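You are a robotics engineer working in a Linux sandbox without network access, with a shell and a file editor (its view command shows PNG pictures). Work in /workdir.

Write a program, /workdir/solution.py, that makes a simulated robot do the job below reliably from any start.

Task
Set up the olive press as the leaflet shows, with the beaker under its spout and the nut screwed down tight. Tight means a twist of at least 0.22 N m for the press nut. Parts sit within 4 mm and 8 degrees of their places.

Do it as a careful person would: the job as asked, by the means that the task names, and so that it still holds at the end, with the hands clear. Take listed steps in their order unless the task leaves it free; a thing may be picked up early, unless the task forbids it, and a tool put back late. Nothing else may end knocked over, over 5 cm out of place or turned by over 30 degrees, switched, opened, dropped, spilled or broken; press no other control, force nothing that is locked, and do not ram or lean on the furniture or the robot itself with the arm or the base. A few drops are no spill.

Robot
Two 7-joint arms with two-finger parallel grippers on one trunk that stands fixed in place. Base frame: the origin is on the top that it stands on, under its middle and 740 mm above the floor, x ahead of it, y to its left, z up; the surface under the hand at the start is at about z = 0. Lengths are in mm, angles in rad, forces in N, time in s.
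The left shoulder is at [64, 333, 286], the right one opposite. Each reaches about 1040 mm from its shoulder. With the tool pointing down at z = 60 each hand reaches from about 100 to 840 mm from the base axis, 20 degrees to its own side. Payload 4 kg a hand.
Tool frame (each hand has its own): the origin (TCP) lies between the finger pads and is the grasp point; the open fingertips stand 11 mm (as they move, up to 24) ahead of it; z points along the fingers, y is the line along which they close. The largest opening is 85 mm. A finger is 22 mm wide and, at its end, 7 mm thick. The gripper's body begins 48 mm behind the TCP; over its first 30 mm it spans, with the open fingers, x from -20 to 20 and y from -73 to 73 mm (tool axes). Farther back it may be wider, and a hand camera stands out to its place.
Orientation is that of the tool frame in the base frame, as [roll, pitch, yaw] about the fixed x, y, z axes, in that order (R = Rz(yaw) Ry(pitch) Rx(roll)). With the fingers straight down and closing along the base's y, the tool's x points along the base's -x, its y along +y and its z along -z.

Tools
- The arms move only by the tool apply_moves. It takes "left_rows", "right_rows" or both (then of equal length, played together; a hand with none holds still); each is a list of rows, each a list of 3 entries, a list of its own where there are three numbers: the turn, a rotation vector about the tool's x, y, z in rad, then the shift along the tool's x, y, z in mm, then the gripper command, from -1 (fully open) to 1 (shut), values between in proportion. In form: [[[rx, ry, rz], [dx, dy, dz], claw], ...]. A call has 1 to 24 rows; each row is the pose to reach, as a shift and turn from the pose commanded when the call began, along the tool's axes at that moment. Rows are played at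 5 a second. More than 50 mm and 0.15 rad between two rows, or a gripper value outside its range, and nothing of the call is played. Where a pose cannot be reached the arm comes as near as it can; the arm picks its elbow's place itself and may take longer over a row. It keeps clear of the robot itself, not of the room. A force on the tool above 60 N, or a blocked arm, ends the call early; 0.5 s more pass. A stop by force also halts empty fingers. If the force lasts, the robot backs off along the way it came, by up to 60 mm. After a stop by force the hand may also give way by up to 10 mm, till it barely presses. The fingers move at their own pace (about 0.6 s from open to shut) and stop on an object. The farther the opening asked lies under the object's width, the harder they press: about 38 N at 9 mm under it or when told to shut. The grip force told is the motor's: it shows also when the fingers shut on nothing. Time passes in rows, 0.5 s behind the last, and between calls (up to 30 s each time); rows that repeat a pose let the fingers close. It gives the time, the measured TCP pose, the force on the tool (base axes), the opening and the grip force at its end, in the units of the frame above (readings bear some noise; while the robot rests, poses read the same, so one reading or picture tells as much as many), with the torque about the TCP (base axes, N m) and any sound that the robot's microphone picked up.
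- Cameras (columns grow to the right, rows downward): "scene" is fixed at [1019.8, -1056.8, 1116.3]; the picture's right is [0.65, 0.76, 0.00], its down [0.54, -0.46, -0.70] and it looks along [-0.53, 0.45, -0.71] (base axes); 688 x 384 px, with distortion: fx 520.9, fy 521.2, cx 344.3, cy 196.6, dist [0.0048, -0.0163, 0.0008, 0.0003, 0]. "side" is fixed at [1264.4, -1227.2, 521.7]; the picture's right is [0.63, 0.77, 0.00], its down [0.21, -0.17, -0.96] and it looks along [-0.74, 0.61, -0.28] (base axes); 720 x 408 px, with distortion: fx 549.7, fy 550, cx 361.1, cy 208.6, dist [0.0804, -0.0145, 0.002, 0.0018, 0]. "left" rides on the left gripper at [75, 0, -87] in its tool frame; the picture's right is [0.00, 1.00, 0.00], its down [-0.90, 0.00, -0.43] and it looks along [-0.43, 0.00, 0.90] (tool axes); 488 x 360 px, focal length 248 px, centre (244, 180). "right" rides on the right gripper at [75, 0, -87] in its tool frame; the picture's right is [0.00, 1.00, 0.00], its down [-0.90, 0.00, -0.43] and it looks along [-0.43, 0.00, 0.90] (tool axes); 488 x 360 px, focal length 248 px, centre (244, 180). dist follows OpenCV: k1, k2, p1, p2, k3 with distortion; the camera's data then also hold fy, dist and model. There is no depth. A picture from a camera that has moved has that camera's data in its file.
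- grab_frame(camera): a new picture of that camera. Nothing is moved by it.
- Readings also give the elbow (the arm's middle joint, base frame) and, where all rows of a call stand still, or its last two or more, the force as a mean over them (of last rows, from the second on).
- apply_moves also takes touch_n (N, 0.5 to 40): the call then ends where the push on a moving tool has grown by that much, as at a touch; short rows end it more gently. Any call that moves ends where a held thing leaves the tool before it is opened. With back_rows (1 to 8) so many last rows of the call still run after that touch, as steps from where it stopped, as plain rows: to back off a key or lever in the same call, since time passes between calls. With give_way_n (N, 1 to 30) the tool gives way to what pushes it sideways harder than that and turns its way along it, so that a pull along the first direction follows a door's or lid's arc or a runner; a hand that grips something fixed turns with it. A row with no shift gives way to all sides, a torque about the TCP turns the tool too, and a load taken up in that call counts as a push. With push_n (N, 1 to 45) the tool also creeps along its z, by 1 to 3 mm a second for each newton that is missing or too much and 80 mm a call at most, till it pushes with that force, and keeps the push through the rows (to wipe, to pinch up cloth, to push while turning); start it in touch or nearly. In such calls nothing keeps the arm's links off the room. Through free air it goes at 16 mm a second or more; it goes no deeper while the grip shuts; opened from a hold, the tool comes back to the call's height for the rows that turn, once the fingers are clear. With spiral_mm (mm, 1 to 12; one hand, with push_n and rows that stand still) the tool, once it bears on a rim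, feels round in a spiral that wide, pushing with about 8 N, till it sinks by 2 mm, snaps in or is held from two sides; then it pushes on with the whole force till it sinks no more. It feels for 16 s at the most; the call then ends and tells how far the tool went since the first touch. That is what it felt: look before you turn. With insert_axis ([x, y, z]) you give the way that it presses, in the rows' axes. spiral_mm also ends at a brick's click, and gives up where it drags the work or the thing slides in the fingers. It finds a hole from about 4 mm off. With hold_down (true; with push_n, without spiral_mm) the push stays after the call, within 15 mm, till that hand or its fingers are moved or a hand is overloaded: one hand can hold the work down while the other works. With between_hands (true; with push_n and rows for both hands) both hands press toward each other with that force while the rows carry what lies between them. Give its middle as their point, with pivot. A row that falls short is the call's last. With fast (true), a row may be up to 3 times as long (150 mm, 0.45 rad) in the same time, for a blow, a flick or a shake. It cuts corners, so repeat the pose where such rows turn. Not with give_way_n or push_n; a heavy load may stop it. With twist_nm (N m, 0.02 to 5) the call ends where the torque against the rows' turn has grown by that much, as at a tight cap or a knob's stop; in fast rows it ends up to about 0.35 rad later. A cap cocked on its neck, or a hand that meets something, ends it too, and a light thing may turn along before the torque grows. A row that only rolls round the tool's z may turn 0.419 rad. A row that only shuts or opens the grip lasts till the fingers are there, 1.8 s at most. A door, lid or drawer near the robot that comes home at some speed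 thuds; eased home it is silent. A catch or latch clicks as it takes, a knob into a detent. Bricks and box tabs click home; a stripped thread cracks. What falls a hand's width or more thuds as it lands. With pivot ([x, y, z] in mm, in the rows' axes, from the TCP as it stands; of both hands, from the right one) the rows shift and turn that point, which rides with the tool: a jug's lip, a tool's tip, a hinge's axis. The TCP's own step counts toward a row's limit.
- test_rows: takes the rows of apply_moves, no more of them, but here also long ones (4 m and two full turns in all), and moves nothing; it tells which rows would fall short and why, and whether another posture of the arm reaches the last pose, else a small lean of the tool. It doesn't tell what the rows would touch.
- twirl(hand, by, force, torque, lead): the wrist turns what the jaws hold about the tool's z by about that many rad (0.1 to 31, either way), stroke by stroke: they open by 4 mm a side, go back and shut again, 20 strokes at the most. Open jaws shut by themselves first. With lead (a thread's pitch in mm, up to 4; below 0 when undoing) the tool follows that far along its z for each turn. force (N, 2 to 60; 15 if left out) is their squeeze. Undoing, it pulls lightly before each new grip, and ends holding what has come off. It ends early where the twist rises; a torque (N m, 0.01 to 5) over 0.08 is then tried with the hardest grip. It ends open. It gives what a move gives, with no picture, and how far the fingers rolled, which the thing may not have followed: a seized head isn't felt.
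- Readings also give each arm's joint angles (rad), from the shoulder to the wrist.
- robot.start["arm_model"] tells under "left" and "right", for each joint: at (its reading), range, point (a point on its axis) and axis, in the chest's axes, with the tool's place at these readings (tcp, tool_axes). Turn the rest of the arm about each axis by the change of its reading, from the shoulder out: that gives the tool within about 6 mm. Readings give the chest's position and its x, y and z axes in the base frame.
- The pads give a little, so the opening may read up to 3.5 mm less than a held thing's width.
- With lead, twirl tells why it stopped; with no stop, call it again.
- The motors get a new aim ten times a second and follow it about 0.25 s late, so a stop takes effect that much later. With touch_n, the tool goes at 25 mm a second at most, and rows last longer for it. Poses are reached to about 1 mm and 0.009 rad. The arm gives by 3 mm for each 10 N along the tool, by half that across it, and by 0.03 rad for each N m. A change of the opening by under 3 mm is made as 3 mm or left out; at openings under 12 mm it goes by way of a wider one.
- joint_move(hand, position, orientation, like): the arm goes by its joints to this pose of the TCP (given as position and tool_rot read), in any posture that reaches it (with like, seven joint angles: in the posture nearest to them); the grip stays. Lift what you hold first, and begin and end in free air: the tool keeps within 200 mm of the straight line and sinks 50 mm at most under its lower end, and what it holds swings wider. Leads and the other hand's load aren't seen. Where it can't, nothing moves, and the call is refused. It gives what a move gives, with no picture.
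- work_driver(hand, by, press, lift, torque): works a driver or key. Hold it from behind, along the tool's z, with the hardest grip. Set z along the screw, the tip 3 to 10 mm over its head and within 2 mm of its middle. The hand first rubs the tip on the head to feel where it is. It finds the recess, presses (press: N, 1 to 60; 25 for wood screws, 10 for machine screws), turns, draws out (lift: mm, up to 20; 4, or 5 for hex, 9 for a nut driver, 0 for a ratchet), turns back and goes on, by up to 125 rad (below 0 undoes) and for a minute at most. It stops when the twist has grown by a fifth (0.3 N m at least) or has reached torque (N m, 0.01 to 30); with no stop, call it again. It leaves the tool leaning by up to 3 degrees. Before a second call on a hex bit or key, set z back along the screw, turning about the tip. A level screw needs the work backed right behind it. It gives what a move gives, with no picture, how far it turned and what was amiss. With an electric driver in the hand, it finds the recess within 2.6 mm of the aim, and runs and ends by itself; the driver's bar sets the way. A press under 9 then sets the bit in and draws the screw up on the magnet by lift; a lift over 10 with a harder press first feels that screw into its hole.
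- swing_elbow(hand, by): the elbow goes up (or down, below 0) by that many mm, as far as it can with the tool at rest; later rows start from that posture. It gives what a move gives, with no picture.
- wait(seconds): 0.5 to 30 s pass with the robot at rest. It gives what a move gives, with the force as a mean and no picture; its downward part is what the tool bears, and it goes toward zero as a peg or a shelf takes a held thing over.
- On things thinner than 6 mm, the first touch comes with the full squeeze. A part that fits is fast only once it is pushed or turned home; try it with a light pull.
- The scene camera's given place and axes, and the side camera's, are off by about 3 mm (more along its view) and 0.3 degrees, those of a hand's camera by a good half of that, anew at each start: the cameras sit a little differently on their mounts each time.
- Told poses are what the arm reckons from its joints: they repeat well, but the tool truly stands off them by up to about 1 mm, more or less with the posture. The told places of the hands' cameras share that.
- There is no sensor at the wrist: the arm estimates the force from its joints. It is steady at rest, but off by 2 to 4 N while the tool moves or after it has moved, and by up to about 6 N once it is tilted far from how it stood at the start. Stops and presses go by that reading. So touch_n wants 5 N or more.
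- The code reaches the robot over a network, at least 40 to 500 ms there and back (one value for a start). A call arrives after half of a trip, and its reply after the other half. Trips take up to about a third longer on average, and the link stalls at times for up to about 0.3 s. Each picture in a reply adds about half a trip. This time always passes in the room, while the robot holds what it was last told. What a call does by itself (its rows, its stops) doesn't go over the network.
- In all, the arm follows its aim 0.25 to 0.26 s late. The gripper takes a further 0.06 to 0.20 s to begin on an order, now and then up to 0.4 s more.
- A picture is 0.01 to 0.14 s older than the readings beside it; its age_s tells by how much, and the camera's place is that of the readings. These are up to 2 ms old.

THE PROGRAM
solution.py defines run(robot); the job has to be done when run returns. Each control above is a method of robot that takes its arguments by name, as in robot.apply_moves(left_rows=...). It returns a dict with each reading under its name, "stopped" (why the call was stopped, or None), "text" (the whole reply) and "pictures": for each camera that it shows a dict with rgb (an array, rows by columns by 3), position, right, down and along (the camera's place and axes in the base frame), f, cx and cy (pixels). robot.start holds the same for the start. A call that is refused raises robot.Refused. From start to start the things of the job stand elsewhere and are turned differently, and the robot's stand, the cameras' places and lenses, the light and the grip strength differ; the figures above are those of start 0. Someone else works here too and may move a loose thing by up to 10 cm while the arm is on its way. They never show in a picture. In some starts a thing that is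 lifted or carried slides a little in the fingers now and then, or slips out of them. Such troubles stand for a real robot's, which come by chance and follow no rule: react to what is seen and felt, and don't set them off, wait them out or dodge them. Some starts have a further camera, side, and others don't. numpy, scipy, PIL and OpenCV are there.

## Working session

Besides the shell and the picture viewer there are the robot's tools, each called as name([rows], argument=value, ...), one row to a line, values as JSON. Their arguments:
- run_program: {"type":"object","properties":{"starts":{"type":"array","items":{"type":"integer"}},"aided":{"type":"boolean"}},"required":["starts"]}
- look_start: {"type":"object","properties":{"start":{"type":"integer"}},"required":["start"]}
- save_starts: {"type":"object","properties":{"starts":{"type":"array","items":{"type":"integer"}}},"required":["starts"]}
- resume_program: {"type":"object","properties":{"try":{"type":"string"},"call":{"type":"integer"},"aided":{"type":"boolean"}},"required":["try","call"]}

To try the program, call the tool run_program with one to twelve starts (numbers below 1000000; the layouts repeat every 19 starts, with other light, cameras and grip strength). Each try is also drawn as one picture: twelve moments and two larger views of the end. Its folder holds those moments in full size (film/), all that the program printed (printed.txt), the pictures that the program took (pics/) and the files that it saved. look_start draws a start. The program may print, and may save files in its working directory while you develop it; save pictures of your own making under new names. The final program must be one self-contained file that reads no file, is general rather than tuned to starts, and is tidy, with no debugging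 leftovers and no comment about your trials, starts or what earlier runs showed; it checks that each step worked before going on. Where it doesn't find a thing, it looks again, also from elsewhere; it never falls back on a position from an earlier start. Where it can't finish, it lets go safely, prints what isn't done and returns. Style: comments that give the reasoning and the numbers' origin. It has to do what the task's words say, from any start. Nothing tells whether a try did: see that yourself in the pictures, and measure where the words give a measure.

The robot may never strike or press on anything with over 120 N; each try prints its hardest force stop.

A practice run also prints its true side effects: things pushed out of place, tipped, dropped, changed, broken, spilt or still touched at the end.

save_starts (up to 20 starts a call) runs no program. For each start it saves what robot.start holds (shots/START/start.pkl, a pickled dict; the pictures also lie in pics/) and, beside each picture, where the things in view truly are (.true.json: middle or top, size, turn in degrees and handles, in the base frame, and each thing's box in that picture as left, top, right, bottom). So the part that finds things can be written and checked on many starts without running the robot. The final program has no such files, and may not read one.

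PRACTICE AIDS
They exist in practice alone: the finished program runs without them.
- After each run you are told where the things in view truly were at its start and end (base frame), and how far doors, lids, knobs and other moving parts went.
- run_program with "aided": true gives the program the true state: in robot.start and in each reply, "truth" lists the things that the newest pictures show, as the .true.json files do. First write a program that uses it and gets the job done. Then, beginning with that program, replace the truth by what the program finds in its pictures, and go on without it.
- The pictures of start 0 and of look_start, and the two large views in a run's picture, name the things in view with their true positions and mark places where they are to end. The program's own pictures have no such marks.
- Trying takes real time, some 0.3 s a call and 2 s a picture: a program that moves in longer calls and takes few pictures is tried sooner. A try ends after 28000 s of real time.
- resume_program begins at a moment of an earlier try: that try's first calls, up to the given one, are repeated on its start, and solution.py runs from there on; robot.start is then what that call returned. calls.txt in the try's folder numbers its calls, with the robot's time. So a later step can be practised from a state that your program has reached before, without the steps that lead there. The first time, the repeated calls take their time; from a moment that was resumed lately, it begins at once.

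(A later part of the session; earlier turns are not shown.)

```bash
cd /workdir; cat src/b_vision.py; 
```

```text
# --------------------------------------------------------------------------------------- pictures

# Where a hand camera is meant to sit in the tool frame: it looks 25.5 degrees toward the fingers.
MOUNT = shift(75, 0, -87) @ turn('y', -25.5) @ turn('z', 90)
# How far it may sit off that: across and along its view (mm), then about these axes (rad).
MOUNT_SPREAD = np.array([1, 1, 2.5, 0.002, 0.002, 0.002])
# Edges of the open hand that stand out against any background, in the tool frame, for y > 0.
FINGER_LINES = np.array([
    [(12.38, 43.37, 5.10), (11.93, 49.73, 5.75)], [(7.41, 41.47, 7.57), (-5.92, 41.59, 7.55)],
    [(-7.43, 41.29, 5.59), (-7.19, 40.95, -25.31)], [(9.84, 53.59, -3.28), (9.99, 53.68, -22.85)],
    [(10.07, 59.18, -34.31), (10.68, 64.58, -36.94)], [(12.91, 7.52, -50.58), (13.07, 14.34, -50.65)],
    [(14.74, 49.76, -31.12), (15.09, 51.38, -32.63)]])
DIRECTIONS = 12     # edges are sorted into so many bearings


class Picture:
    def __init__(self, shot, tool, mount, opening):
        self.tool, self.eye = tool, tool @ mount
        self.rgb, self.focus = shot['rgb'], shot['f']
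        self.middle = np.array([shot['cx'], shot['cy']]) - 0.5
        self.size = np.array(self.rgb.shape[1::-1])
        # The square root evens out the contrast of edges in light and in shade.
        self.image = cv2.GaussianBlur(16 * np.sqrt(self.rgb.astype(np.float32)), (0, 0), 0.6)
        self.hand = Mesh(hand_solids(hand_boxes(opening)[:8] + [-1, 1, -0.3, 1, -1, 1])).front(inv(mount))

    def project(self, points):
        """The pixels of points given in the camera's frame."""
        return points[..., :2] / np.maximum(points[..., 2:], 1e-3) * self.focus + self.middle

    def shows(self, points, screens):
        """Which of the points lie in the picture and behind none of the triangles (camera's frame)."""
        pixels = self.project(points)
        shown = ((pixels > 3) & (pixels < self.size - 4)).all(1)
        if shown.any():
            corners = self.project(screens)
            near = (corners.max(1) > pixels[shown].min(0)) & (corners.min(1) < pixels[shown].max(0))
            shown[shown] = ~hidden(points[shown], screens[near.all(1)])
        return shown

    def mask(self, triangles):
        """The pixels that the triangles cover (camera's frame)."""
        mask = np.zeros(self.size[::-1], np.uint8)
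        for corners in self.project(triangles[(triangles[..., 2] > 5).all(1)]):
            cv2.fillConvexPoly(mask, corners.round().astype(np.int32), 1)
        return mask

    def outline(self, mesh, pose, screens):
        """Points on those edges of mesh that should show, and their directions (camera's frame)."""
        lines = mesh.contour(pose)
        lines = lines[(lines[..., 2] > 20).all(1)]
        lengths = norm(np.diff(self.project(lines), axis=1)[:, 0], axis=1)
        points, directions = along(lines, max(2.5, lengths.sum() / 1500), lengths)
        shown = self.shows(points, np.vstack([mesh.front(pose), self.hand, *screens]))
        return points[shown], directions[shown]

    def normals(self, points, directions):
        way = self.project(points + 0.01 * directions) - self.project(points)
        return way[:, ::-1] * [1, -1] / (norm(way, axis=1, keepdims=True) + 1e-12)

    def contrast(self, pixels, normals, offsets):
        """The change of colour across an edge, at half-pixel offsets along each normal."""
        offsets = np.r_[offsets[0] - 0.5, offsets, offsets[-1] + 0.5]
        colours = 0
        for aside in (-1, 0, 1):
            where = (pixels + aside * normals[:, ::-1] * [-1, 1])[:, None] + normals[:, None] * offsets[:, None]
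            colours += cv2.remap(self.image, where.astype(np.float32), None, cv2.INTER_CUBIC,
                                 borderMode=cv2.BORDER_REPLICATE) / 3
        return norm(colours[:, 2:] - colours[:, :-2], axis=2)

    def likeness(self, colour):
        """For each pixel, from 0 to 1, how well it has that colour."""
        hue, chroma, brightness = self.colours
        if colour == 'dark':
            return np.interp(brightness, [0.5, 0.8], [1, 0])
        if colour == 'grey':
            warmth = chroma * np.cos(np.radians(hue - 45))      # beside a tan table, grey looks blue
            return np.interp(warmth, [0.05, 0.1], [1, 0]) * np.interp(brightness, [0.25, 0.4], [0, 1])
        # Glare takes away chroma, and it moves a red far more than a brown or a yellow.
        slack = 25 if colour < 20 else 9
        return np.interp(abs(hue - colour), [slack, slack + 12], [1, 0]) * np.interp(chroma, [0.03, 0.06], [0, 1])

    @cached_property
    def colours(self):
        """Hue, chroma and brightness, with the grey of the table taken for white."""
        rgb = cv2.GaussianBlur(self.rgb.astype(np.float32), (0, 0), 0.8) + 1
        greyish = (rgb.max(2) > 50) & (rgb.min(2) > 0.7 * rgb.max(2))
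        rgb /= np.median(rgb[greyish], axis=0) if greyish.any() else 128
        warm, yellow = (-np.diff(rgb, axis=2) / rgb.sum(2, keepdims=True)).transpose(2, 0, 1)
        return np.degrees(np.arctan2(yellow, warm)), np.hypot(warm, yellow), rgb.max(2)

    @cached_property
    def edges(self):
        """For each pixel, how surely an edge runs through it, and its bearing if it is a level one."""
        dx, dy = (cv2.Sobel(self.image, cv2.CV_32F, *order) / 8 for order in ((1, 0), (0, 1)))
        xx, xy, yy = (dx * dx).sum(2), (dx * dy).sum(2), (dy * dy).sum(2)
        strength = np.sqrt(xx + yy)
        sure = strength / (strength + 6) * (strength > 0.7 * cv2.dilate(strength, np.ones((3, 3))))
        # The edge and the eye span a plane, which holds just one level direction.
        angle = np.arctan2(2 * xy, xx - yy) / 2
        u, v = (np.mgrid[:self.size[1], :self.size[0]][::-1] - self.middle[:, None, None]) / self.focus
        plane = np.dstack([np.cos(angle), np.sin(angle), -u * np.cos(angle) - v * np.sin(angle)])
        return sure, bearing((plane @ self.eye[:3, :3].T).transpose(2, 0, 1)) + 90

    @property
    def clear(self):
        return self.edges[0] > 0.45

    def ridges(self, mm, wanted=1):
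        """For each bearing, how surely one of the wanted edges lies within mm of a pixel."""
        sure, level = self.edges[0] * wanted, self.edges[1]
        radius = max(1, round(mm * self.focus / self.eye[2, 3]))
        disc = cv2.getStructuringElement(cv2.MORPH_ELLIPSE, (2 * radius + 1,) * 2)
        return np.array([cv2.GaussianBlur(cv2.dilate(sure * (abs(wrap(2 * (level - b))) < 40), disc), (0, 0), 0.35 * mm)
                         for b in np.arange(DIRECTIONS) * 180 / DIRECTIONS])

    def pixels(self, places, offsets=np.zeros((1, 3))):
        """Rows and columns of each place plus each offset. Those outside the picture fall on its rim."""
        places, offsets = moved(inv(self.eye), places).T, (offsets @ self.eye[:3, :3]).T
        x, y, z = places.astype(np.float32)[:, :, None] + offsets.astype(np.float32)[:, None]
        scale = self.focus / np.maximum(z, 1)
        return tuple(np.clip((side * scale + float(middle + 0.5)).astype(np.int32), 0, size - 1)
                     for side, middle, size in zip((y, x), self.middle[::-1], self.size[::-1]))

    def guesses(self, kind, count):
        """The likeliest poses of kind standing on the table, found on a grid of 3 mm."""
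        anchor = np.array(kind.spots[0], float)
        points, directions = kind.mesh.plan
        near = np.flatnonzero(norm((points - anchor)[:, :2], axis=1) < 150)
        near = near[np.linspace(0, len(near) - 1, 60).astype(int)]
        points, bearings = points[near] - anchor, bearing(directions[near].T)
        paint = np.pad(self.likeness(kind.colour)[1:-1, 1:-1], 1)
        grid = np.mgrid[TABLE[0]:TABLE[1]:3, TABLE[2]:TABLE[3]:3, :1].reshape(3, -1).T + [0, 0, anchor[2]]
        grid = grid[paint[self.pixels(grid)][:, 0] > 0.3]
        found, ridges = [], self.ridges(2)
        step = min(4, 300 / norm(points, axis=1).max())     # degrees that move no point by much over 5 mm
        for yaw in np.arange(0, max(kind.period, 1), step):
            spin = turn('z', yaw)
            hues = paint[self.pixels(grid, moved(spin, kind.spots - anchor))].mean(1)
            places, hues = grid[hues > 0.45], hues[hues > 0.45]
            bins = np.round((bearings + yaw) * DIRECTIONS / 180).astype(int) % DIRECTIONS
            # A fifth of the points weeds out most places before all of them are tried.
            for some, keep in ((slice(0, None, 5), 300), (slice(None), 20 if kind.period else 300)):
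                rows, columns = self.pixels(places, moved(spin, points[some]))
                scores = ridges[bins[some], rows, columns].mean(1) * (1 + hues)
                best = np.argsort(-scores)[:keep]
                places, hues = places[best], hues[best]
            found += [(score, place, yaw) for score, place in zip(scores[best], places - moved(spin, anchor))]
        found.sort(key=lambda entry: -entry[0])
        poses = []
        for score, place, yaw in found:
            if len(poses) == count or score < 0.5:
                break
            if all(norm(place - pose[:3, 3]) > 20 for pose in poses):
                poses.append(shift(*place) @ turn('z', yaw))
        return poses


def cube(steps):
    return np.mgrid[-steps:steps + 1, -steps:steps + 1, -steps:steps + 1].reshape(3, -1).T


def tumble(mesh, spot, views):
    """The best scores and poses for mesh lying any way up near spot. Each view is (picture, wanted edges).

    Random attitudes are each tried on a grid of places, and the best breed more on ever finer grids.
    """
    random, mm = np.random.default_rng(0), mesh.radius / 8

    def best(attitude, places):
        lines = moved(inv(FROM_ABOVE), mesh.contour(FROM_ABOVE @ attitude @ shift(*-mesh.middle)))
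        lengths = norm((lines[:, 1] - lines[:, 0])[:, :2], axis=1)
        points, directions = along(lines, lengths.sum() / 36, lengths)
        places[:, 2] = np.maximum(places[:, 2], -lines[..., 2].min())       # it cannot lie in the table
        for some, keep in ((slice(0, None, 4), 40), (slice(None), 1)):
            scores = 0
            for (picture, _), ridge in zip(views, ridges):
                bearings = bearing(np.cross(spot - picture.eye[:3, 3], directions[some]).T) + 90
                bins = np.round(bearings * DIRECTIONS / 180).astype(int) % DIRECTIONS
                scores += ridge[(bins, *picture.pixels(places, points[some]))].mean(1) / len(views)
            places = places[np.argsort(-scores)[:keep]]
        return scores.max() * lengths.sum() ** 0.3, attitude, places[0]     # a short outline is met by chance

    tries = [(spun(way), spot + mm * (1.2 * cube(4) + [0, 0, 2])) for way in Rotation.random(1200, random).as_rotvec()]
    for keep, offspring, degrees in (60, 10, 9), (25, 16, 5), (8, 20, 2.5), (5, 0, 0):
        ridges, kept = [picture.ridges(max(mm, 1.5), wanted) for picture, wanted in views], []
        for entry in sorted(itertools.starmap(best, tries), key=lambda entry: -entry[0]):
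            if len(kept) < keep and all(apart(entry[1], other[1])[1] > 18 for other in kept):
                kept.append(entry)
        mm *= 0.6
        tries = [(spun(random.normal(0, np.radians(degrees), 3) * (i > 0)) @ attitude, place + mm * cube(2))
                 for _, attitude, place in kept for i in range(offspring)]
    return [(score, shift(*place) @ attitude @ shift(*-mesh.middle)) for score, attitude, place in kept]


def fit(views, spread):
    """Finds the change of some numbers that lays model edges on the edges in pictures.

    Each view is (picture, place, marks): place(change) is a pose in the camera's frame, and
    marks(pose) gives the edge points and directions to look for. spread tells how far each number
    may be off. Returns the change, and the share of points that met an edge.
    """
    random = np.random.default_rng(0)
    change, spread = np.zeros(len(spread)), np.array(spread, float)
    for reach in (None, 2.5, 1.5, 1.5):
        seen = []
        for picture, place, marks in views:
            pose = place(change * spread)
            points, directions = marks(pose)
            pixels, normals = picture.project(points), picture.normals(points, directions)
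            nudged = np.array([moved(place((change + step) * spread) @ inv(pose), points)
                               for step in 1e-3 * np.eye(len(spread))])
            seen.append((picture, pixels, normals, 1e3 * ((picture.project(nudged) - pixels) * normals).sum(2).T))
        slopes = np.vstack([entry[3] for entry in seen])
        if len(slopes) < 12:
            return change * spread, 0.0
        span = reach or np.clip(np.ceil(2.5 * norm(slopes, axis=1).max()), 3, 60)
        offsets = np.arange(-span - 0.5, span + 0.6, 0.5)
        contrast = np.vstack([picture.contrast(pixels, normals, offsets)
                              for picture, pixels, normals, _ in seen if len(pixels)])
        before, here, after = contrast[:, :-2], contrast[:, 1:-1], contrast[:, 2:]
        peaks = here * ((here >= before) & (here > after) & (here > 4))     # 4 is above the grain
        offsets, each = offsets[1:-1], np.arange(len(slopes))
        if reach is None:
            # First a random search that narrows step by step, so as not to cling to a wrong edge.
            sure = (peaks / (peaks + 10)).astype(np.float32)
            for width in (1, 0.6, 0.35, 0.2, 0.1):
                blur = max(3, width * span / 2)
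                tent = np.max([np.roll(sure, k, 1) * (1 - abs(k) / blur) for k in range(-int(blur), int(blur) + 1)], 0)
                tries = change + width * np.vstack([0 * change, random.normal(size=(1200, len(spread)))])
                cells = np.clip(2 * (tries @ slopes.T + span) + 0.5, 0, len(offsets) - 1).astype(int)
                change = tries[np.argmax(tent[each, cells].mean(1) - 0.004 * (tries ** 2).sum(1))]
            continue
        # Then least squares on the nearest edges, placed between pixels by a parabola.
        best = np.argmax(np.sqrt(peaks) * np.exp(-(offsets / reach) ** 2), axis=1)
        met = peaks[each, best] > 0
        low, top, high = before[each, best], here[each, best], after[each, best]
        miss = offsets[best] + met * (low - high) / (4 * np.minimum(low - 2 * top + high, -1e-6))
        step = np.zeros(len(spread))
        for _ in range(3):
            # Neighbouring points err alike, so each counts as good to a pixel only.
            weighted = slopes.T * (met / (1 + ((miss - slopes @ step) / (0.3 * reach)) ** 2))
            step = np.linalg.solve(weighted @ slopes + np.eye(len(spread)), weighted @ miss - change)
        change = change + step
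    return change * spread, np.mean(met & (abs(miss - slopes @ step) < 1))


def match(mesh, pose, pictures, spread, others=(), pivot=None):
    """Fits mesh near pose. spread counts along and about the axes of pivot, in mm and degrees.

    others are (mesh, pose) of things that may hide it. Returns the pose and the share met.
    """
    pivot = pose if pivot is None else pivot

    def place(change):
        return pivot @ screw(change) @ inv(pivot) @ pose

    def view(picture):
        eye = inv(picture.eye)
        screens = [other.front(eye @ where) for other, where in others]
        return picture, lambda change: eye @ place(change), lambda at: picture.outline(mesh, at, screens)

    change, share = fit([view(picture) for picture in pictures], np.r_[spread[:3], np.radians(spread[3:])])
    return place(change), share


def track(mesh, pose, pictures, spreads, others, pivot=None):
    """Fits mesh with a narrow spread, then with a wide one, which counts only if it meets clearly more edges."""
    narrow, wide = spreads
    near = match(mesh, pose, pictures, narrow, others, pivot)
    far = near[0], 0
    for spread in wide, wide, wide, narrow:
        far = max(far, match(mesh, far[0], pictures, spread, others, pivot), key=lambda result: result[1])
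    return far if far[1] > near[1] + 0.06 else near


def calibrate(pictures, press=None):
    """Where a camera truly sits on its hand, from its open fingers and from views of the press.

    Returns the mount, the pose of the press as this arm reckons it, and the share of edges met.
    """
    points, directions = along(np.vstack([FINGER_LINES, FINGER_LINES * [1, -1, 1]]), 1.0)

    def mount(change):
        return MOUNT @ screw(change[:6])

    def view(picture):
        return (picture, lambda change: inv(picture.tool @ mount(change)) @ press @ screw(change[6:]),
                lambda at: picture.outline(PRESS.mesh, at, []))

    views = [(picture, lambda change: inv(mount(change)), lambda at: (moved(at, points), directions @ at[:3, :3].T))
             for picture in pictures]
    if press is None:
        change, share = fit(views, MOUNT_SPREAD)
        return mount(change), None, share
    views += [view(picture) for picture in pictures]
    change, share = fit(views, np.r_[MOUNT_SPREAD, 2, 2, 1, 0.002, 0.002, 0.02])
    return mount(change), press @ screw(change[6:]), share
```

```bash
cd /workdir; cat src/c_arm.py; cat dev/st.py dev/ed.py dev/hooks.py dev/res.sh mk.py
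```

```text
# ------------------------------------------------------------------------------------------- arms

WIDEST, EMPTY = 85.3, 1.5   # the opening reads about 0 on nothing, and about 4 on the thinnest thing held
CAMERA = np.array([75.0, 0.0, -87.0])                   # in the tool frame
SIGHT = np.array([-0.174, 0.0, 0.985])                  # to the middle of what the fingers leave free
UPPER_ARM, FOREARM, HAND = 421.0, 314.0, 310.0          # between the joints of arm_model
LOWEST = 100.0      # an empty hand travels no lower: the tallest loose part stands 80 mm high
RECLINE = 27.0      # an upper arm that leans back no farther keeps its elbow some 50 mm off the wall
TOUCH = 9.0         # the force estimate wanders by up to 6 N while the arm moves


class Setback(Exception):
    """A step did not go as planned."""


def viewing(point, distance, attitude):
    """The tool pose with that attitude from which the camera has point in free sight."""
    return shift(*(point - moved(attitude, CAMERA + distance * SIGHT))) @ attitude


def between(start, end, part):
    return start @ screw(unscrew(inv(start) @ end) * part)


class Arm:
    def __init__(self, robot, name):
        self.robot, self.name = robot, name
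        model = robot.start['arm_model'][name]
        self.shoulder = np.add(robot.start['chest position'], [*model['point'][0][:2], 0])
        # The two arms are mirror images, so their last joints count in opposite senses.
        self.sense = -np.sign(np.dot(model['axis'][6], model['tool_axes'][2]))
        self.offset = np.eye(4)     # brings this arm's readings in line with the other's
        self.mount = MOUNT
        self.claw = -1.0
        self.read(robot.start)

    def read(self, reply):
        told = shift(*reply[self.name + '_position'])
        told[:3, :3] = Rotation.from_euler('xyz', reply[self.name + '_tool_rot']).as_matrix()
        self.pose = self.offset @ told
        self.opening = reply[self.name + '_gripper_width']
        self.force = np.array(reply[self.name + '_wrist_force'])
        self.joints = np.array(reply[self.name + '_joint angles'])
        self.stopped = reply.get('stopped')

    def frame(self, pose):
        """With the elbow up: the span from shoulder to wrist, its direction, and that of the forearm."""
        reach = moved(pose, np.array([0, 0, -HAND])) - self.shoulder
        span, ahead = norm(reach), reach / norm(reach)
        up = np.array([0, 0, 1]) - ahead * ahead[2]
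        cos = np.clip((span ** 2 + FOREARM ** 2 - UPPER_ARM ** 2) / (2 * span * FOREARM), -1, 1)
        return span, ahead, cos * ahead - np.sqrt(1 - cos ** 2) * up / norm(up)

    def posture(self, pose):
        """That span, the wrist's bend and its roll, and how far the upper arm leans forward."""
        span, ahead, forearm = self.frame(pose)
        upper, forearm = span * ahead - FOREARM * forearm, forearm @ pose[:3, :3]
        slant = bearing([upper[2], upper[:2] @ ahead[:2] / norm(ahead[:2])])
        return span, np.degrees(np.arccos(np.clip(forearm[2], -1, 1))), bearing(forearm), slant

    def ease(self, pose):
        """How far the pose is from the joints' ends, a straight wrist and the wall, in about degrees."""
        span, bend, roll, _ = self.posture(pose)
        return min((span - 250) / 3, (722 - span) / 3, bend - 16, 114 - bend, 168 - abs(roll), self.leeway(pose))

    def leeway(self, pose):
        """How far the elbow is from the wall, and the hand from getting behind the shoulder, in about degrees."""
        return min(2 * (RECLINE + self.posture(pose)[3]), 112 - abs(bearing(self.frame(pose)[1])))

    def rows(self, poses):
        rows, last = [], np.zeros(3)
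        for pose in poses:
            motion = unscrew(inv(self.pose) @ pose)
            short_way = motion[3:]
            long_way = short_way * (1 - 2 * np.pi / max(norm(short_way), 1e-9))
            last = min(short_way, long_way, key=lambda way: norm(way - last))
            rows.append([last.tolist(), motion[:3].tolist(), self.claw])
        return {self.name + '_rows': rows}

    def can_follow(self, *legs):
        """Asks the robot, which knows where it would meet itself, but not the wall. It takes 24 rows."""
        if min(map(self.leeway, sum(legs, []))) < min(0, self.leeway(self.pose) - 2):
            return False
        poses = [leg[i] for leg in legs
                 for i in np.unique(np.linspace(0, len(leg) - 1, 24 // len(legs)).round().astype(int))]
        try:
            return 'fall short' not in self.robot.test_rows(**self.rows(poses))['text']
        except self.robot.Refused:
            return False

    def move(self, poses, pace=45.0, **guard):
        """Goes through the poses at pace mm a row. Tells whether it got there without a stop."""
        steps = []
        for start, end in zip([self.pose] + poses, poses):
            distance, angle = apart(start, end)
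            count = int(max(distance / pace, angle / min(8, pace / 4))) + 1
            steps += [between(start, end, (i + 1) / count) for i in range(count)]
        for first in range(0, len(steps), 24):
            self.read(self.robot.apply_moves(**self.rows(steps[first:first + 24]), **guard))
            if self.stopped or apart(self.pose, steps[:first + 24][-1])[0] > 15:
                return False
        return True

    def go(self, poses, pace=45.0, **guard):
        """A move that has to arrive."""
        if not self.move(poses, pace, **guard) or apart(self.pose, poses[-1])[0] > 10:
            raise Setback(f'the {self.name} arm did not arrive ({self.stopped})')

    def travel(self, poses, pace=45.0):
        """A long move through free air.

        Left alone, the elbow would wander toward the wall behind, and an upright upper arm would
        spin until the first joint is at its end. Both show as a twist of the third joint.
        """
        for first in range(0, len(poses), 5):
            self.go(poses[first:first + 5], pace)
            if abs(self.joints[2]) > (0.5 if self.joints[1] > -0.4 else 0.25):
                self.untwist()

    def untwist(self):
        """Brings the elbow straight above the line from shoulder to wrist, with the tool in its place."""
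        _, ahead, forearm = self.frame(self.pose)
        _, bend, roll, slant = self.posture(self.pose)
        hinge, wrist = np.cross([0, 0, 1], ahead), np.cross(forearm, self.pose[:3, 2])
        twist = bearing([hinge @ wrist, np.cross(hinge, wrist) @ forearm])
        like = np.radians([self.sense * bearing(ahead), slant, 0, np.degrees(self.joints[3]),
                           -self.sense * twist, bend, self.sense * np.clip(self.nearest(roll), -170, 170)])
        told = inv(self.offset) @ self.pose
        with suppress(self.robot.Refused):      # then the twist is what keeps the arm off the robot
            self.read(self.robot.joint_move(hand=self.name, position=told[:3, 3].tolist(), like=like.tolist(),
                                            orientation=Rotation.from_matrix(told[:3, :3]).as_euler('xyz').tolist()))

    def nearest(self, roll):
        """That roll of the wrist, give or take the full turn that brings it next to the present one."""
        told = self.sense * np.degrees(self.joints[6])
        return told + wrap(roll - told)

    def grip(self, opening):
        self.claw = float(np.clip(1 - 2 * opening / WIDEST, -1, 1))
        self.read(self.robot.apply_moves(**self.rows([self.pose])))

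    def picture(self):
        self.read(self.robot.wait(seconds=0.5))     # the arm settles by up to 1.4 mm after a move
        shot = self.robot.grab_frame(camera=self.name)['pictures'][self.name]
        return Picture(shot, self.pose, self.mount, self.opening)

    def route(self, start, end, body, obstacles, lowest):
        """Poses from start straight up, round the arm's own base and straight down to end.

        body holds points of the hand and its load in the tool frame. They keep above lowest and pass
        over the obstacles by 20 mm, but go no higher than needed.
        """
        a, b = start[:3, 3] - self.shoulder, end[:3, 3] - self.shoulder
        swing = wrap(bearing(b) - bearing(a))
        # The last joint cannot go all the way round: turn the way that keeps it within its range.
        roll = self.posture(start)[2]
        roll = self.nearest(roll) if start is self.pose else roll
        expected = swing + self.posture(end)[2] - roll
        spin = expected + wrap(bearing(end[:, 1]) - bearing(start[:, 1]) - expected)
        tip = unscrew(inv(turn('z', spin) @ start) @ end) * [0, 0, 0, 1, 1, 1]
        parts = np.linspace(0, 1, int(max(norm(b - a) / 40, abs(spin) / 8, np.degrees(norm(tip)) / 8)) + 2)
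        tall = obstacles[obstacles[:, 2] > lowest - 20]

        def arc(bulge):
            poses, lifts = [], []
            for part in parts:
                radius = np.interp(part, [0, 1], [norm(a[:2]), norm(b[:2])]) + bulge * np.sin(np.pi * part)
                pose = turn('z', spin * part) @ start @ screw(tip * part)
                pose[:3, 3] = self.shoulder + moved(turn('z', bearing(a) + swing * part),
                                                    np.array([radius, 0, a[2] + (b[2] - a[2]) * part]))
                points = moved(pose, body)
                under = np.where(cdist(points[:, :2], tall[:, :2]) < 25, tall[:, 2] + 20, 0)
                lifts.append(max(0, (under.max(1, initial=lowest) - points[:, 2]).max()))
                poses.append(pose)
            heights = np.array([pose[2, 3] for pose in poses]) + lifts
            # One rise and one descent, each a pose early, as the arm cuts corners.
            heights = np.minimum(np.maximum.accumulate(heights), np.maximum.accumulate(heights[::-1])[::-1])
            heights = np.max([heights, np.r_[heights[1:], 0], np.r_[0, heights[:-1]]], axis=0)
            return [shift(z=z - pose[2, 3]) @ pose for pose, z in zip(poses, heights)]

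        # A leaning hand that turns near the base or at full stretch needs a wider or closer arc.
        arcs = [arc(0)]
        if min(map(self.ease, arcs[0][1:-1]), default=0) < 0:
            arcs += [arc(bulge) for bulge in (70, 140, -70, -140)]
        return max(arcs, key=lambda poses: min(map(self.ease, poses[1:-1]), default=0)) + [end]


from t_plan import *
KN={k.name:k for k in STOCK}
def stjob(run,i):
    d=pickle.load(open(f'/workdir/runs/{run}/state{i:02d}.pkl','rb'))
    st=pickle.load(open(f'/workdir/shots/0/start.pkl','rb'));j=Job(types.SimpleNamespace(start=st))
    j.scene.things=[Thing(KN[n],np.array(T),l) for n,T,l in d['things']];j.scene.dropped={KN[n] for n in d.get('dropped',[])}
    j.places=[Place(step,kind,j.press@shift(z=TRAY_FLOOR)@pose) for step,(_,kind,poses) in enumerate(STEPS) for pose in poses]
    for p,i in zip(j.places,d.get('places',[])): p.thing=None if i is None else j.scene.things[i]
    return j
def pics(run,a,b): return [lp(run,n) for n in sorted(int(f.split('/p')[-1][:-4]) for f in glob.glob(f'/workdir/runs/{run}/p[0-9]*.pkl')) if a<=n<=b]
def sub(f,a,b,n=1):
    f='/workdir/'+f;s=open(f).read();assert s.count(a)>=1,(f,a);assert n==0 or s.count(a)==1,('many',a);open(f,'w').write(s.replace(a,b))
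A,B,C,D,E,F=['src/'+x+'.py' for x in 'a_geom b_vision c_arm d_scene e_grasp f_job'.split()]
# ---- development hooks
import pickle,time,traceback,sys as _sys
np.set_printoptions(suppress=True,precision=1,linewidth=200)
_log=open('log.txt','w');_jl=open('joints.txt','w');_n=[0];CALLS=[0];CLOCK=[0]
def log(*a): _print('[%d %.0fs]'%(CALLS[0],CLOCK[0]),*a,file=_log,flush=True)
_print=print
def print(*a): log('PRINT',*a);_print(*a)
def P6(T): u=unscrew(T);return np.r_[u[:3],np.degrees(u[3:])]
class Spy:
    def __init__(s,r): s.r=r;s.start=r.start;s.Refused=r.Refused
    def __getattr__(s,n):
        def f(**k):
            CALLS[0]+=1
            try: out=getattr(s.r,n)(**k)
            except s.r.Refused as e: log('REFUSED',n,str(e)[:200]);raise
            CLOCK[0]=out.get('clock',CLOCK[0])
            if n=='test_rows' and 'fall short' in out['text']: log('  test:',out['text'][:260].replace('\n',' '))
            if n in('apply_moves','wait','swing_elbow','joint_move'):
                a='left' if 'left_rows' in k or k.get('hand')=='left' else 'right'
                _print(CALLS[0],n[:5],a[0],'%.1f'%CLOCK[0],np.round(out[a+'_position']).astype(int),np.round(np.degrees(out[a+'_joint angles'])).astype(int),np.round(out[a+'_elbow']).astype(int),file=_jl,flush=True)
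                g={x:y for x,y in k.items() if not x.endswith('_rows')}
                snd=[l for l in out['text'].split('\n') if 'sound' in l.lower() or 'heard' in l.lower()]
                if out['stopped'] or snd or VERBOSE or out[a+'_elbow'][0]<-110 or out[a+'_joint angles'][5]<0:
                    log('   ',a[0],len(k.get(a+'_rows',[])),g or '',np.array(out[a+'_position']),'F',np.array(out[a+'_wrist_force']),'el',np.round(out[a+'_elbow']),'w',out[a+'_gripper_width'],out[a+'_grip_force'],(out['stopped'] or '')[:70],*snd)
            return out
        return f
VERBOSE=False
def overlay(p,items,name):
    im=cv2.resize(p.rgb[:,:,::-1],None,fx=2,fy=2,interpolation=cv2.INTER_CUBIC);im=((im/255.)**.75*255).astype(np.uint8).copy()
    for mesh,T,others in items:
        e=inv(p.eye);pts,_=p.outline(mesh,e@T,[m.front(e@w) for m,w in others])
        for u,v in p.project(pts)[::2]: cv2.circle(im,(int((2*u+.5)*16),int((2*v+.5)*16)),12,(0,255,0),-1,cv2.LINE_AA,4)
    cv2.imwrite('o%03d_%s.jpg'%(CALLS[0],name.replace(' ','_')),im)
_pic=Arm.picture;LAST=[None]
def _picture(s):
    p=LAST[0]=_pic(s);pickle.dump(dict(tool=p.tool,mount=s.mount,opening=s.opening,f=p.focus,c=p.middle+.5,png=cv2.imencode('.png',p.rgb)[1]),open('p%03d.pkl'%CALLS[0],'wb'));return p
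Arm.picture=_picture
_match=match
FITS=[]
def match(*a,**k): r=_match(*a,**k);FITS.append(r[1]);return r
def hook(cls,name,after):
    f=getattr(cls,name)
    def g(s,*a,**k):
        r=None
        try: r=f(s,*a,**k);return r
        finally:
            try: after(s,r,*a,**k)
            except Exception: log('HOOK',traceback.format_exc())
    setattr(cls,name,g)
def _ch(j,p,*a):
    if p is None: return
    c=j.scene.cloud(p.thing);log('plan',p.thing.kind.name,'' if tilt(p.thing.pose)<5 else 'FALLEN tilt%d w%d -> tilt%d'%(tilt(p.thing.pose),p.grasp.width,tilt(p.goal)),'' if p.goal[2,3]>50 else 'to %s'%p.goal[:2,3].round(),p.arm.name,'at',p.thing.pose[:3,3],'lean',round(np.degrees(np.arcsin(p.grasp.tool[2,0]))),'room %.1f/%.1f ease %d/%d'%(room(p.pick,p.opening,c),room(p.place,p.grasp.release,c),p.arm.ease(p.pick),p.arm.ease(p.place)))
hook(Job,'choose',_ch)
def shares(): return np.round(100*np.array(FITS[-5:])).astype(int)
def _cl(j,r,*a,**k):
    p=j.plan
    log('  held',P6(p.held@p.grasp.tool),'share',shares(),'w',p.arm.opening);overlay(LAST[0],[(p.thing.kind.mesh,p.thing.pose,j.scene.others(p.thing))],'held')
hook(Job,'check_load',_cl)
def _in(j,r,pl,pics,fresh):
    t=pl.thing
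    if t is None: log('  inspect LOST',shares());overlay(LAST[0],[],'insp');return
    log('  inspect',t.kind.name,'fresh' if fresh else 'other',P6(inv(j.press)@t.pose),'misfit %.1f'%pl.misfit,'share',shares(),'' if pics and LAST[0] is pics[0] else 'SECOND LOOK');overlay(LAST[0],[(t.kind.mesh,t.pose,j.scene.others(t))],'insp')
hook(Job,'inspect',_in)
_rev=Scene.review
def _review(s,P,*a,**k):
    b={t:t.pose for t in s.things};_rev(s,P,*a,**k)
    d=dict(gone=[(t.kind.name,b[t][:2,3].round().tolist()) for t in b if t not in s.things],new=[(kn(t.kind),t.pose[:3,3].round().tolist()) for t in s.things if t not in b],moved=[(t.kind.name,round(float(apart(t.pose,b[t])[0]),1)) for t in s.things if t in b and apart(t.pose,b[t])[0]>2.5],lacks=[k.name for k in STOCK if s.lacks(k)])
    if len(d['new'])>8: d['new']=len(d['new'])
    if any(d.values()): log('  review',len(P),{k:v for k,v in d.items() if v})
    if len(P)==1: overlay(P[0],[(t.kind.mesh,t.pose,s.others(t)) for t in s.things],'rev')
Scene.review=_review
def save(j):
    i=_n[0];_n[0]+=1
    pickle.dump(dict(i=i,calls=CALLS[0],things=[(kn(t.kind),t.pose,t.loose) for t in j.scene.things],dropped=[k.name for k in j.scene.dropped],last={k.name:v for k,v in j.scene.last.items()},places=[j.scene.things.index(p.thing) if p.thing in j.scene.things else None for p in j.places],arm=j.arm.name,arms={n:(a.mount,a.offset,a.claw) for n,a in j.arms.items()}),open('state%02d.pkl'%i,'wb'));log('STATE',i)
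def _pr(j,r): log('press',P6(j.press),[(a.offset[:3,3],P6(inv(MOUNT)@a.mount)) for a in j.arms.values()]);save(j)
hook(Job,'prepare',_pr)
hook(Job,'take_stock',lambda j,r,*a:save(j))
def _ti(j,r,nut): log('nut',P6(inv(j.press)@nut.pose),shares());overlay(LAST[0],[(nut.kind.mesh,nut.pose,[])],'nut')
hook(Job,'tighten',_ti)
_t0=Job.tighten
def _t1(j,nut):
    global VERBOSE
    VERBOSE=True
    try: _t0(j,nut)
    finally: VERBOSE=False
Job.tighten=_t1
KINDS={k.name:k for k in STOCK}
def kn(k): return k.name
hook(Scene,'suspects',lambda s,r,k,P:log('  suspects',k.name,len(P),[x.round().astype(int).tolist() for x in r]))
def _id(s,r,k,spot,P):
    t=s.things[-1];log('  identify',k.name,len(P),spot.round(),r and (t.middle.round(),'tilt',round(tilt(t.pose))),'best shares',np.round(100*np.sort(TRACKS)[::-1][:4]).astype(int));TRACKS.clear()
    overlay(P[-1],[(k.mesh,t.pose,s.others(t))] if r else [],'ident')
hook(Scene,'identify',_id)
hook(Job,'nudge',lambda j,r,t,s:log('NUDGE',t.kind.name,t.middle.round(),s[:2,3],j.arm.name,j.arm.pose[:3,3]))
TRACKS=[];_track=track;_idn=Scene.identify
def track(*a,**k): r=_track(*a,**k);TRACKS.append(r[1]);return r
def _idn2(s,*a): TRACKS.clear();return _idn(s,*a)
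Scene.identify=_idn2
def restore(j,d):
    j.scene.things=[Thing(KINDS[n],np.array(T),l) for n,T,l in d['things']];CALLS[0]=d['calls'];_n[0]=d['i']+1;j.arm=j.arms[d.get('arm','right')]
    for n,a in j.arms.items():
        a.mount,a.offset,a.claw=d['arms'][n];a.read(j.robot.start)
    j.scene.last={KINDS[n]:v for n,v in d.get('last',{}).items()};j.scene.dropped={KINDS[n] for n in d['dropped']};j.places=[Place(step,kind,j.press@shift(z=TRAY_FLOOR)@pose) for step,(_,kind,poses) in enumerate(STEPS) for pose in poses]
    for p,i in zip(j.places,d['places']): p.thing=None if i is None else j.scene.things[i]
_run=run
def run(robot):
    if 'STATE' in globals(): Job.prepare=lambda j:restore(j,STATE)
    try: _run(Spy(robot))
    except Exception as e: log(traceback.format_exc());_print('CRASH',repr(e))
#!/bin/bash
# res.sh run stateNo lastStep [extra files]: dev build that resumes at that state and stops after that step
python3 dev/embed.py runs/$1/state$(printf %02d $2).pkl
cat >> dev/x_state.py <<X
_restore=restore
def restore(j,d):
    _restore(j,d);j.places=[p for p in j.places if p.step<=$3]
if $3<9: Job.tighten=lambda j,n:None
X
shift 3; python3 mk.py dev/hooks.py "$@" dev/x_state.py
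import sys,glob
parts=sorted(glob.glob('/workdir/src/[a-z]_*.py'))
s=''.join(open(p).read() for p in parts)
for e in sys.argv[1:]: s+='\n\n'+open(e).read()
open('/workdir/solution.py','w').write(s.rstrip()+'\n')
```

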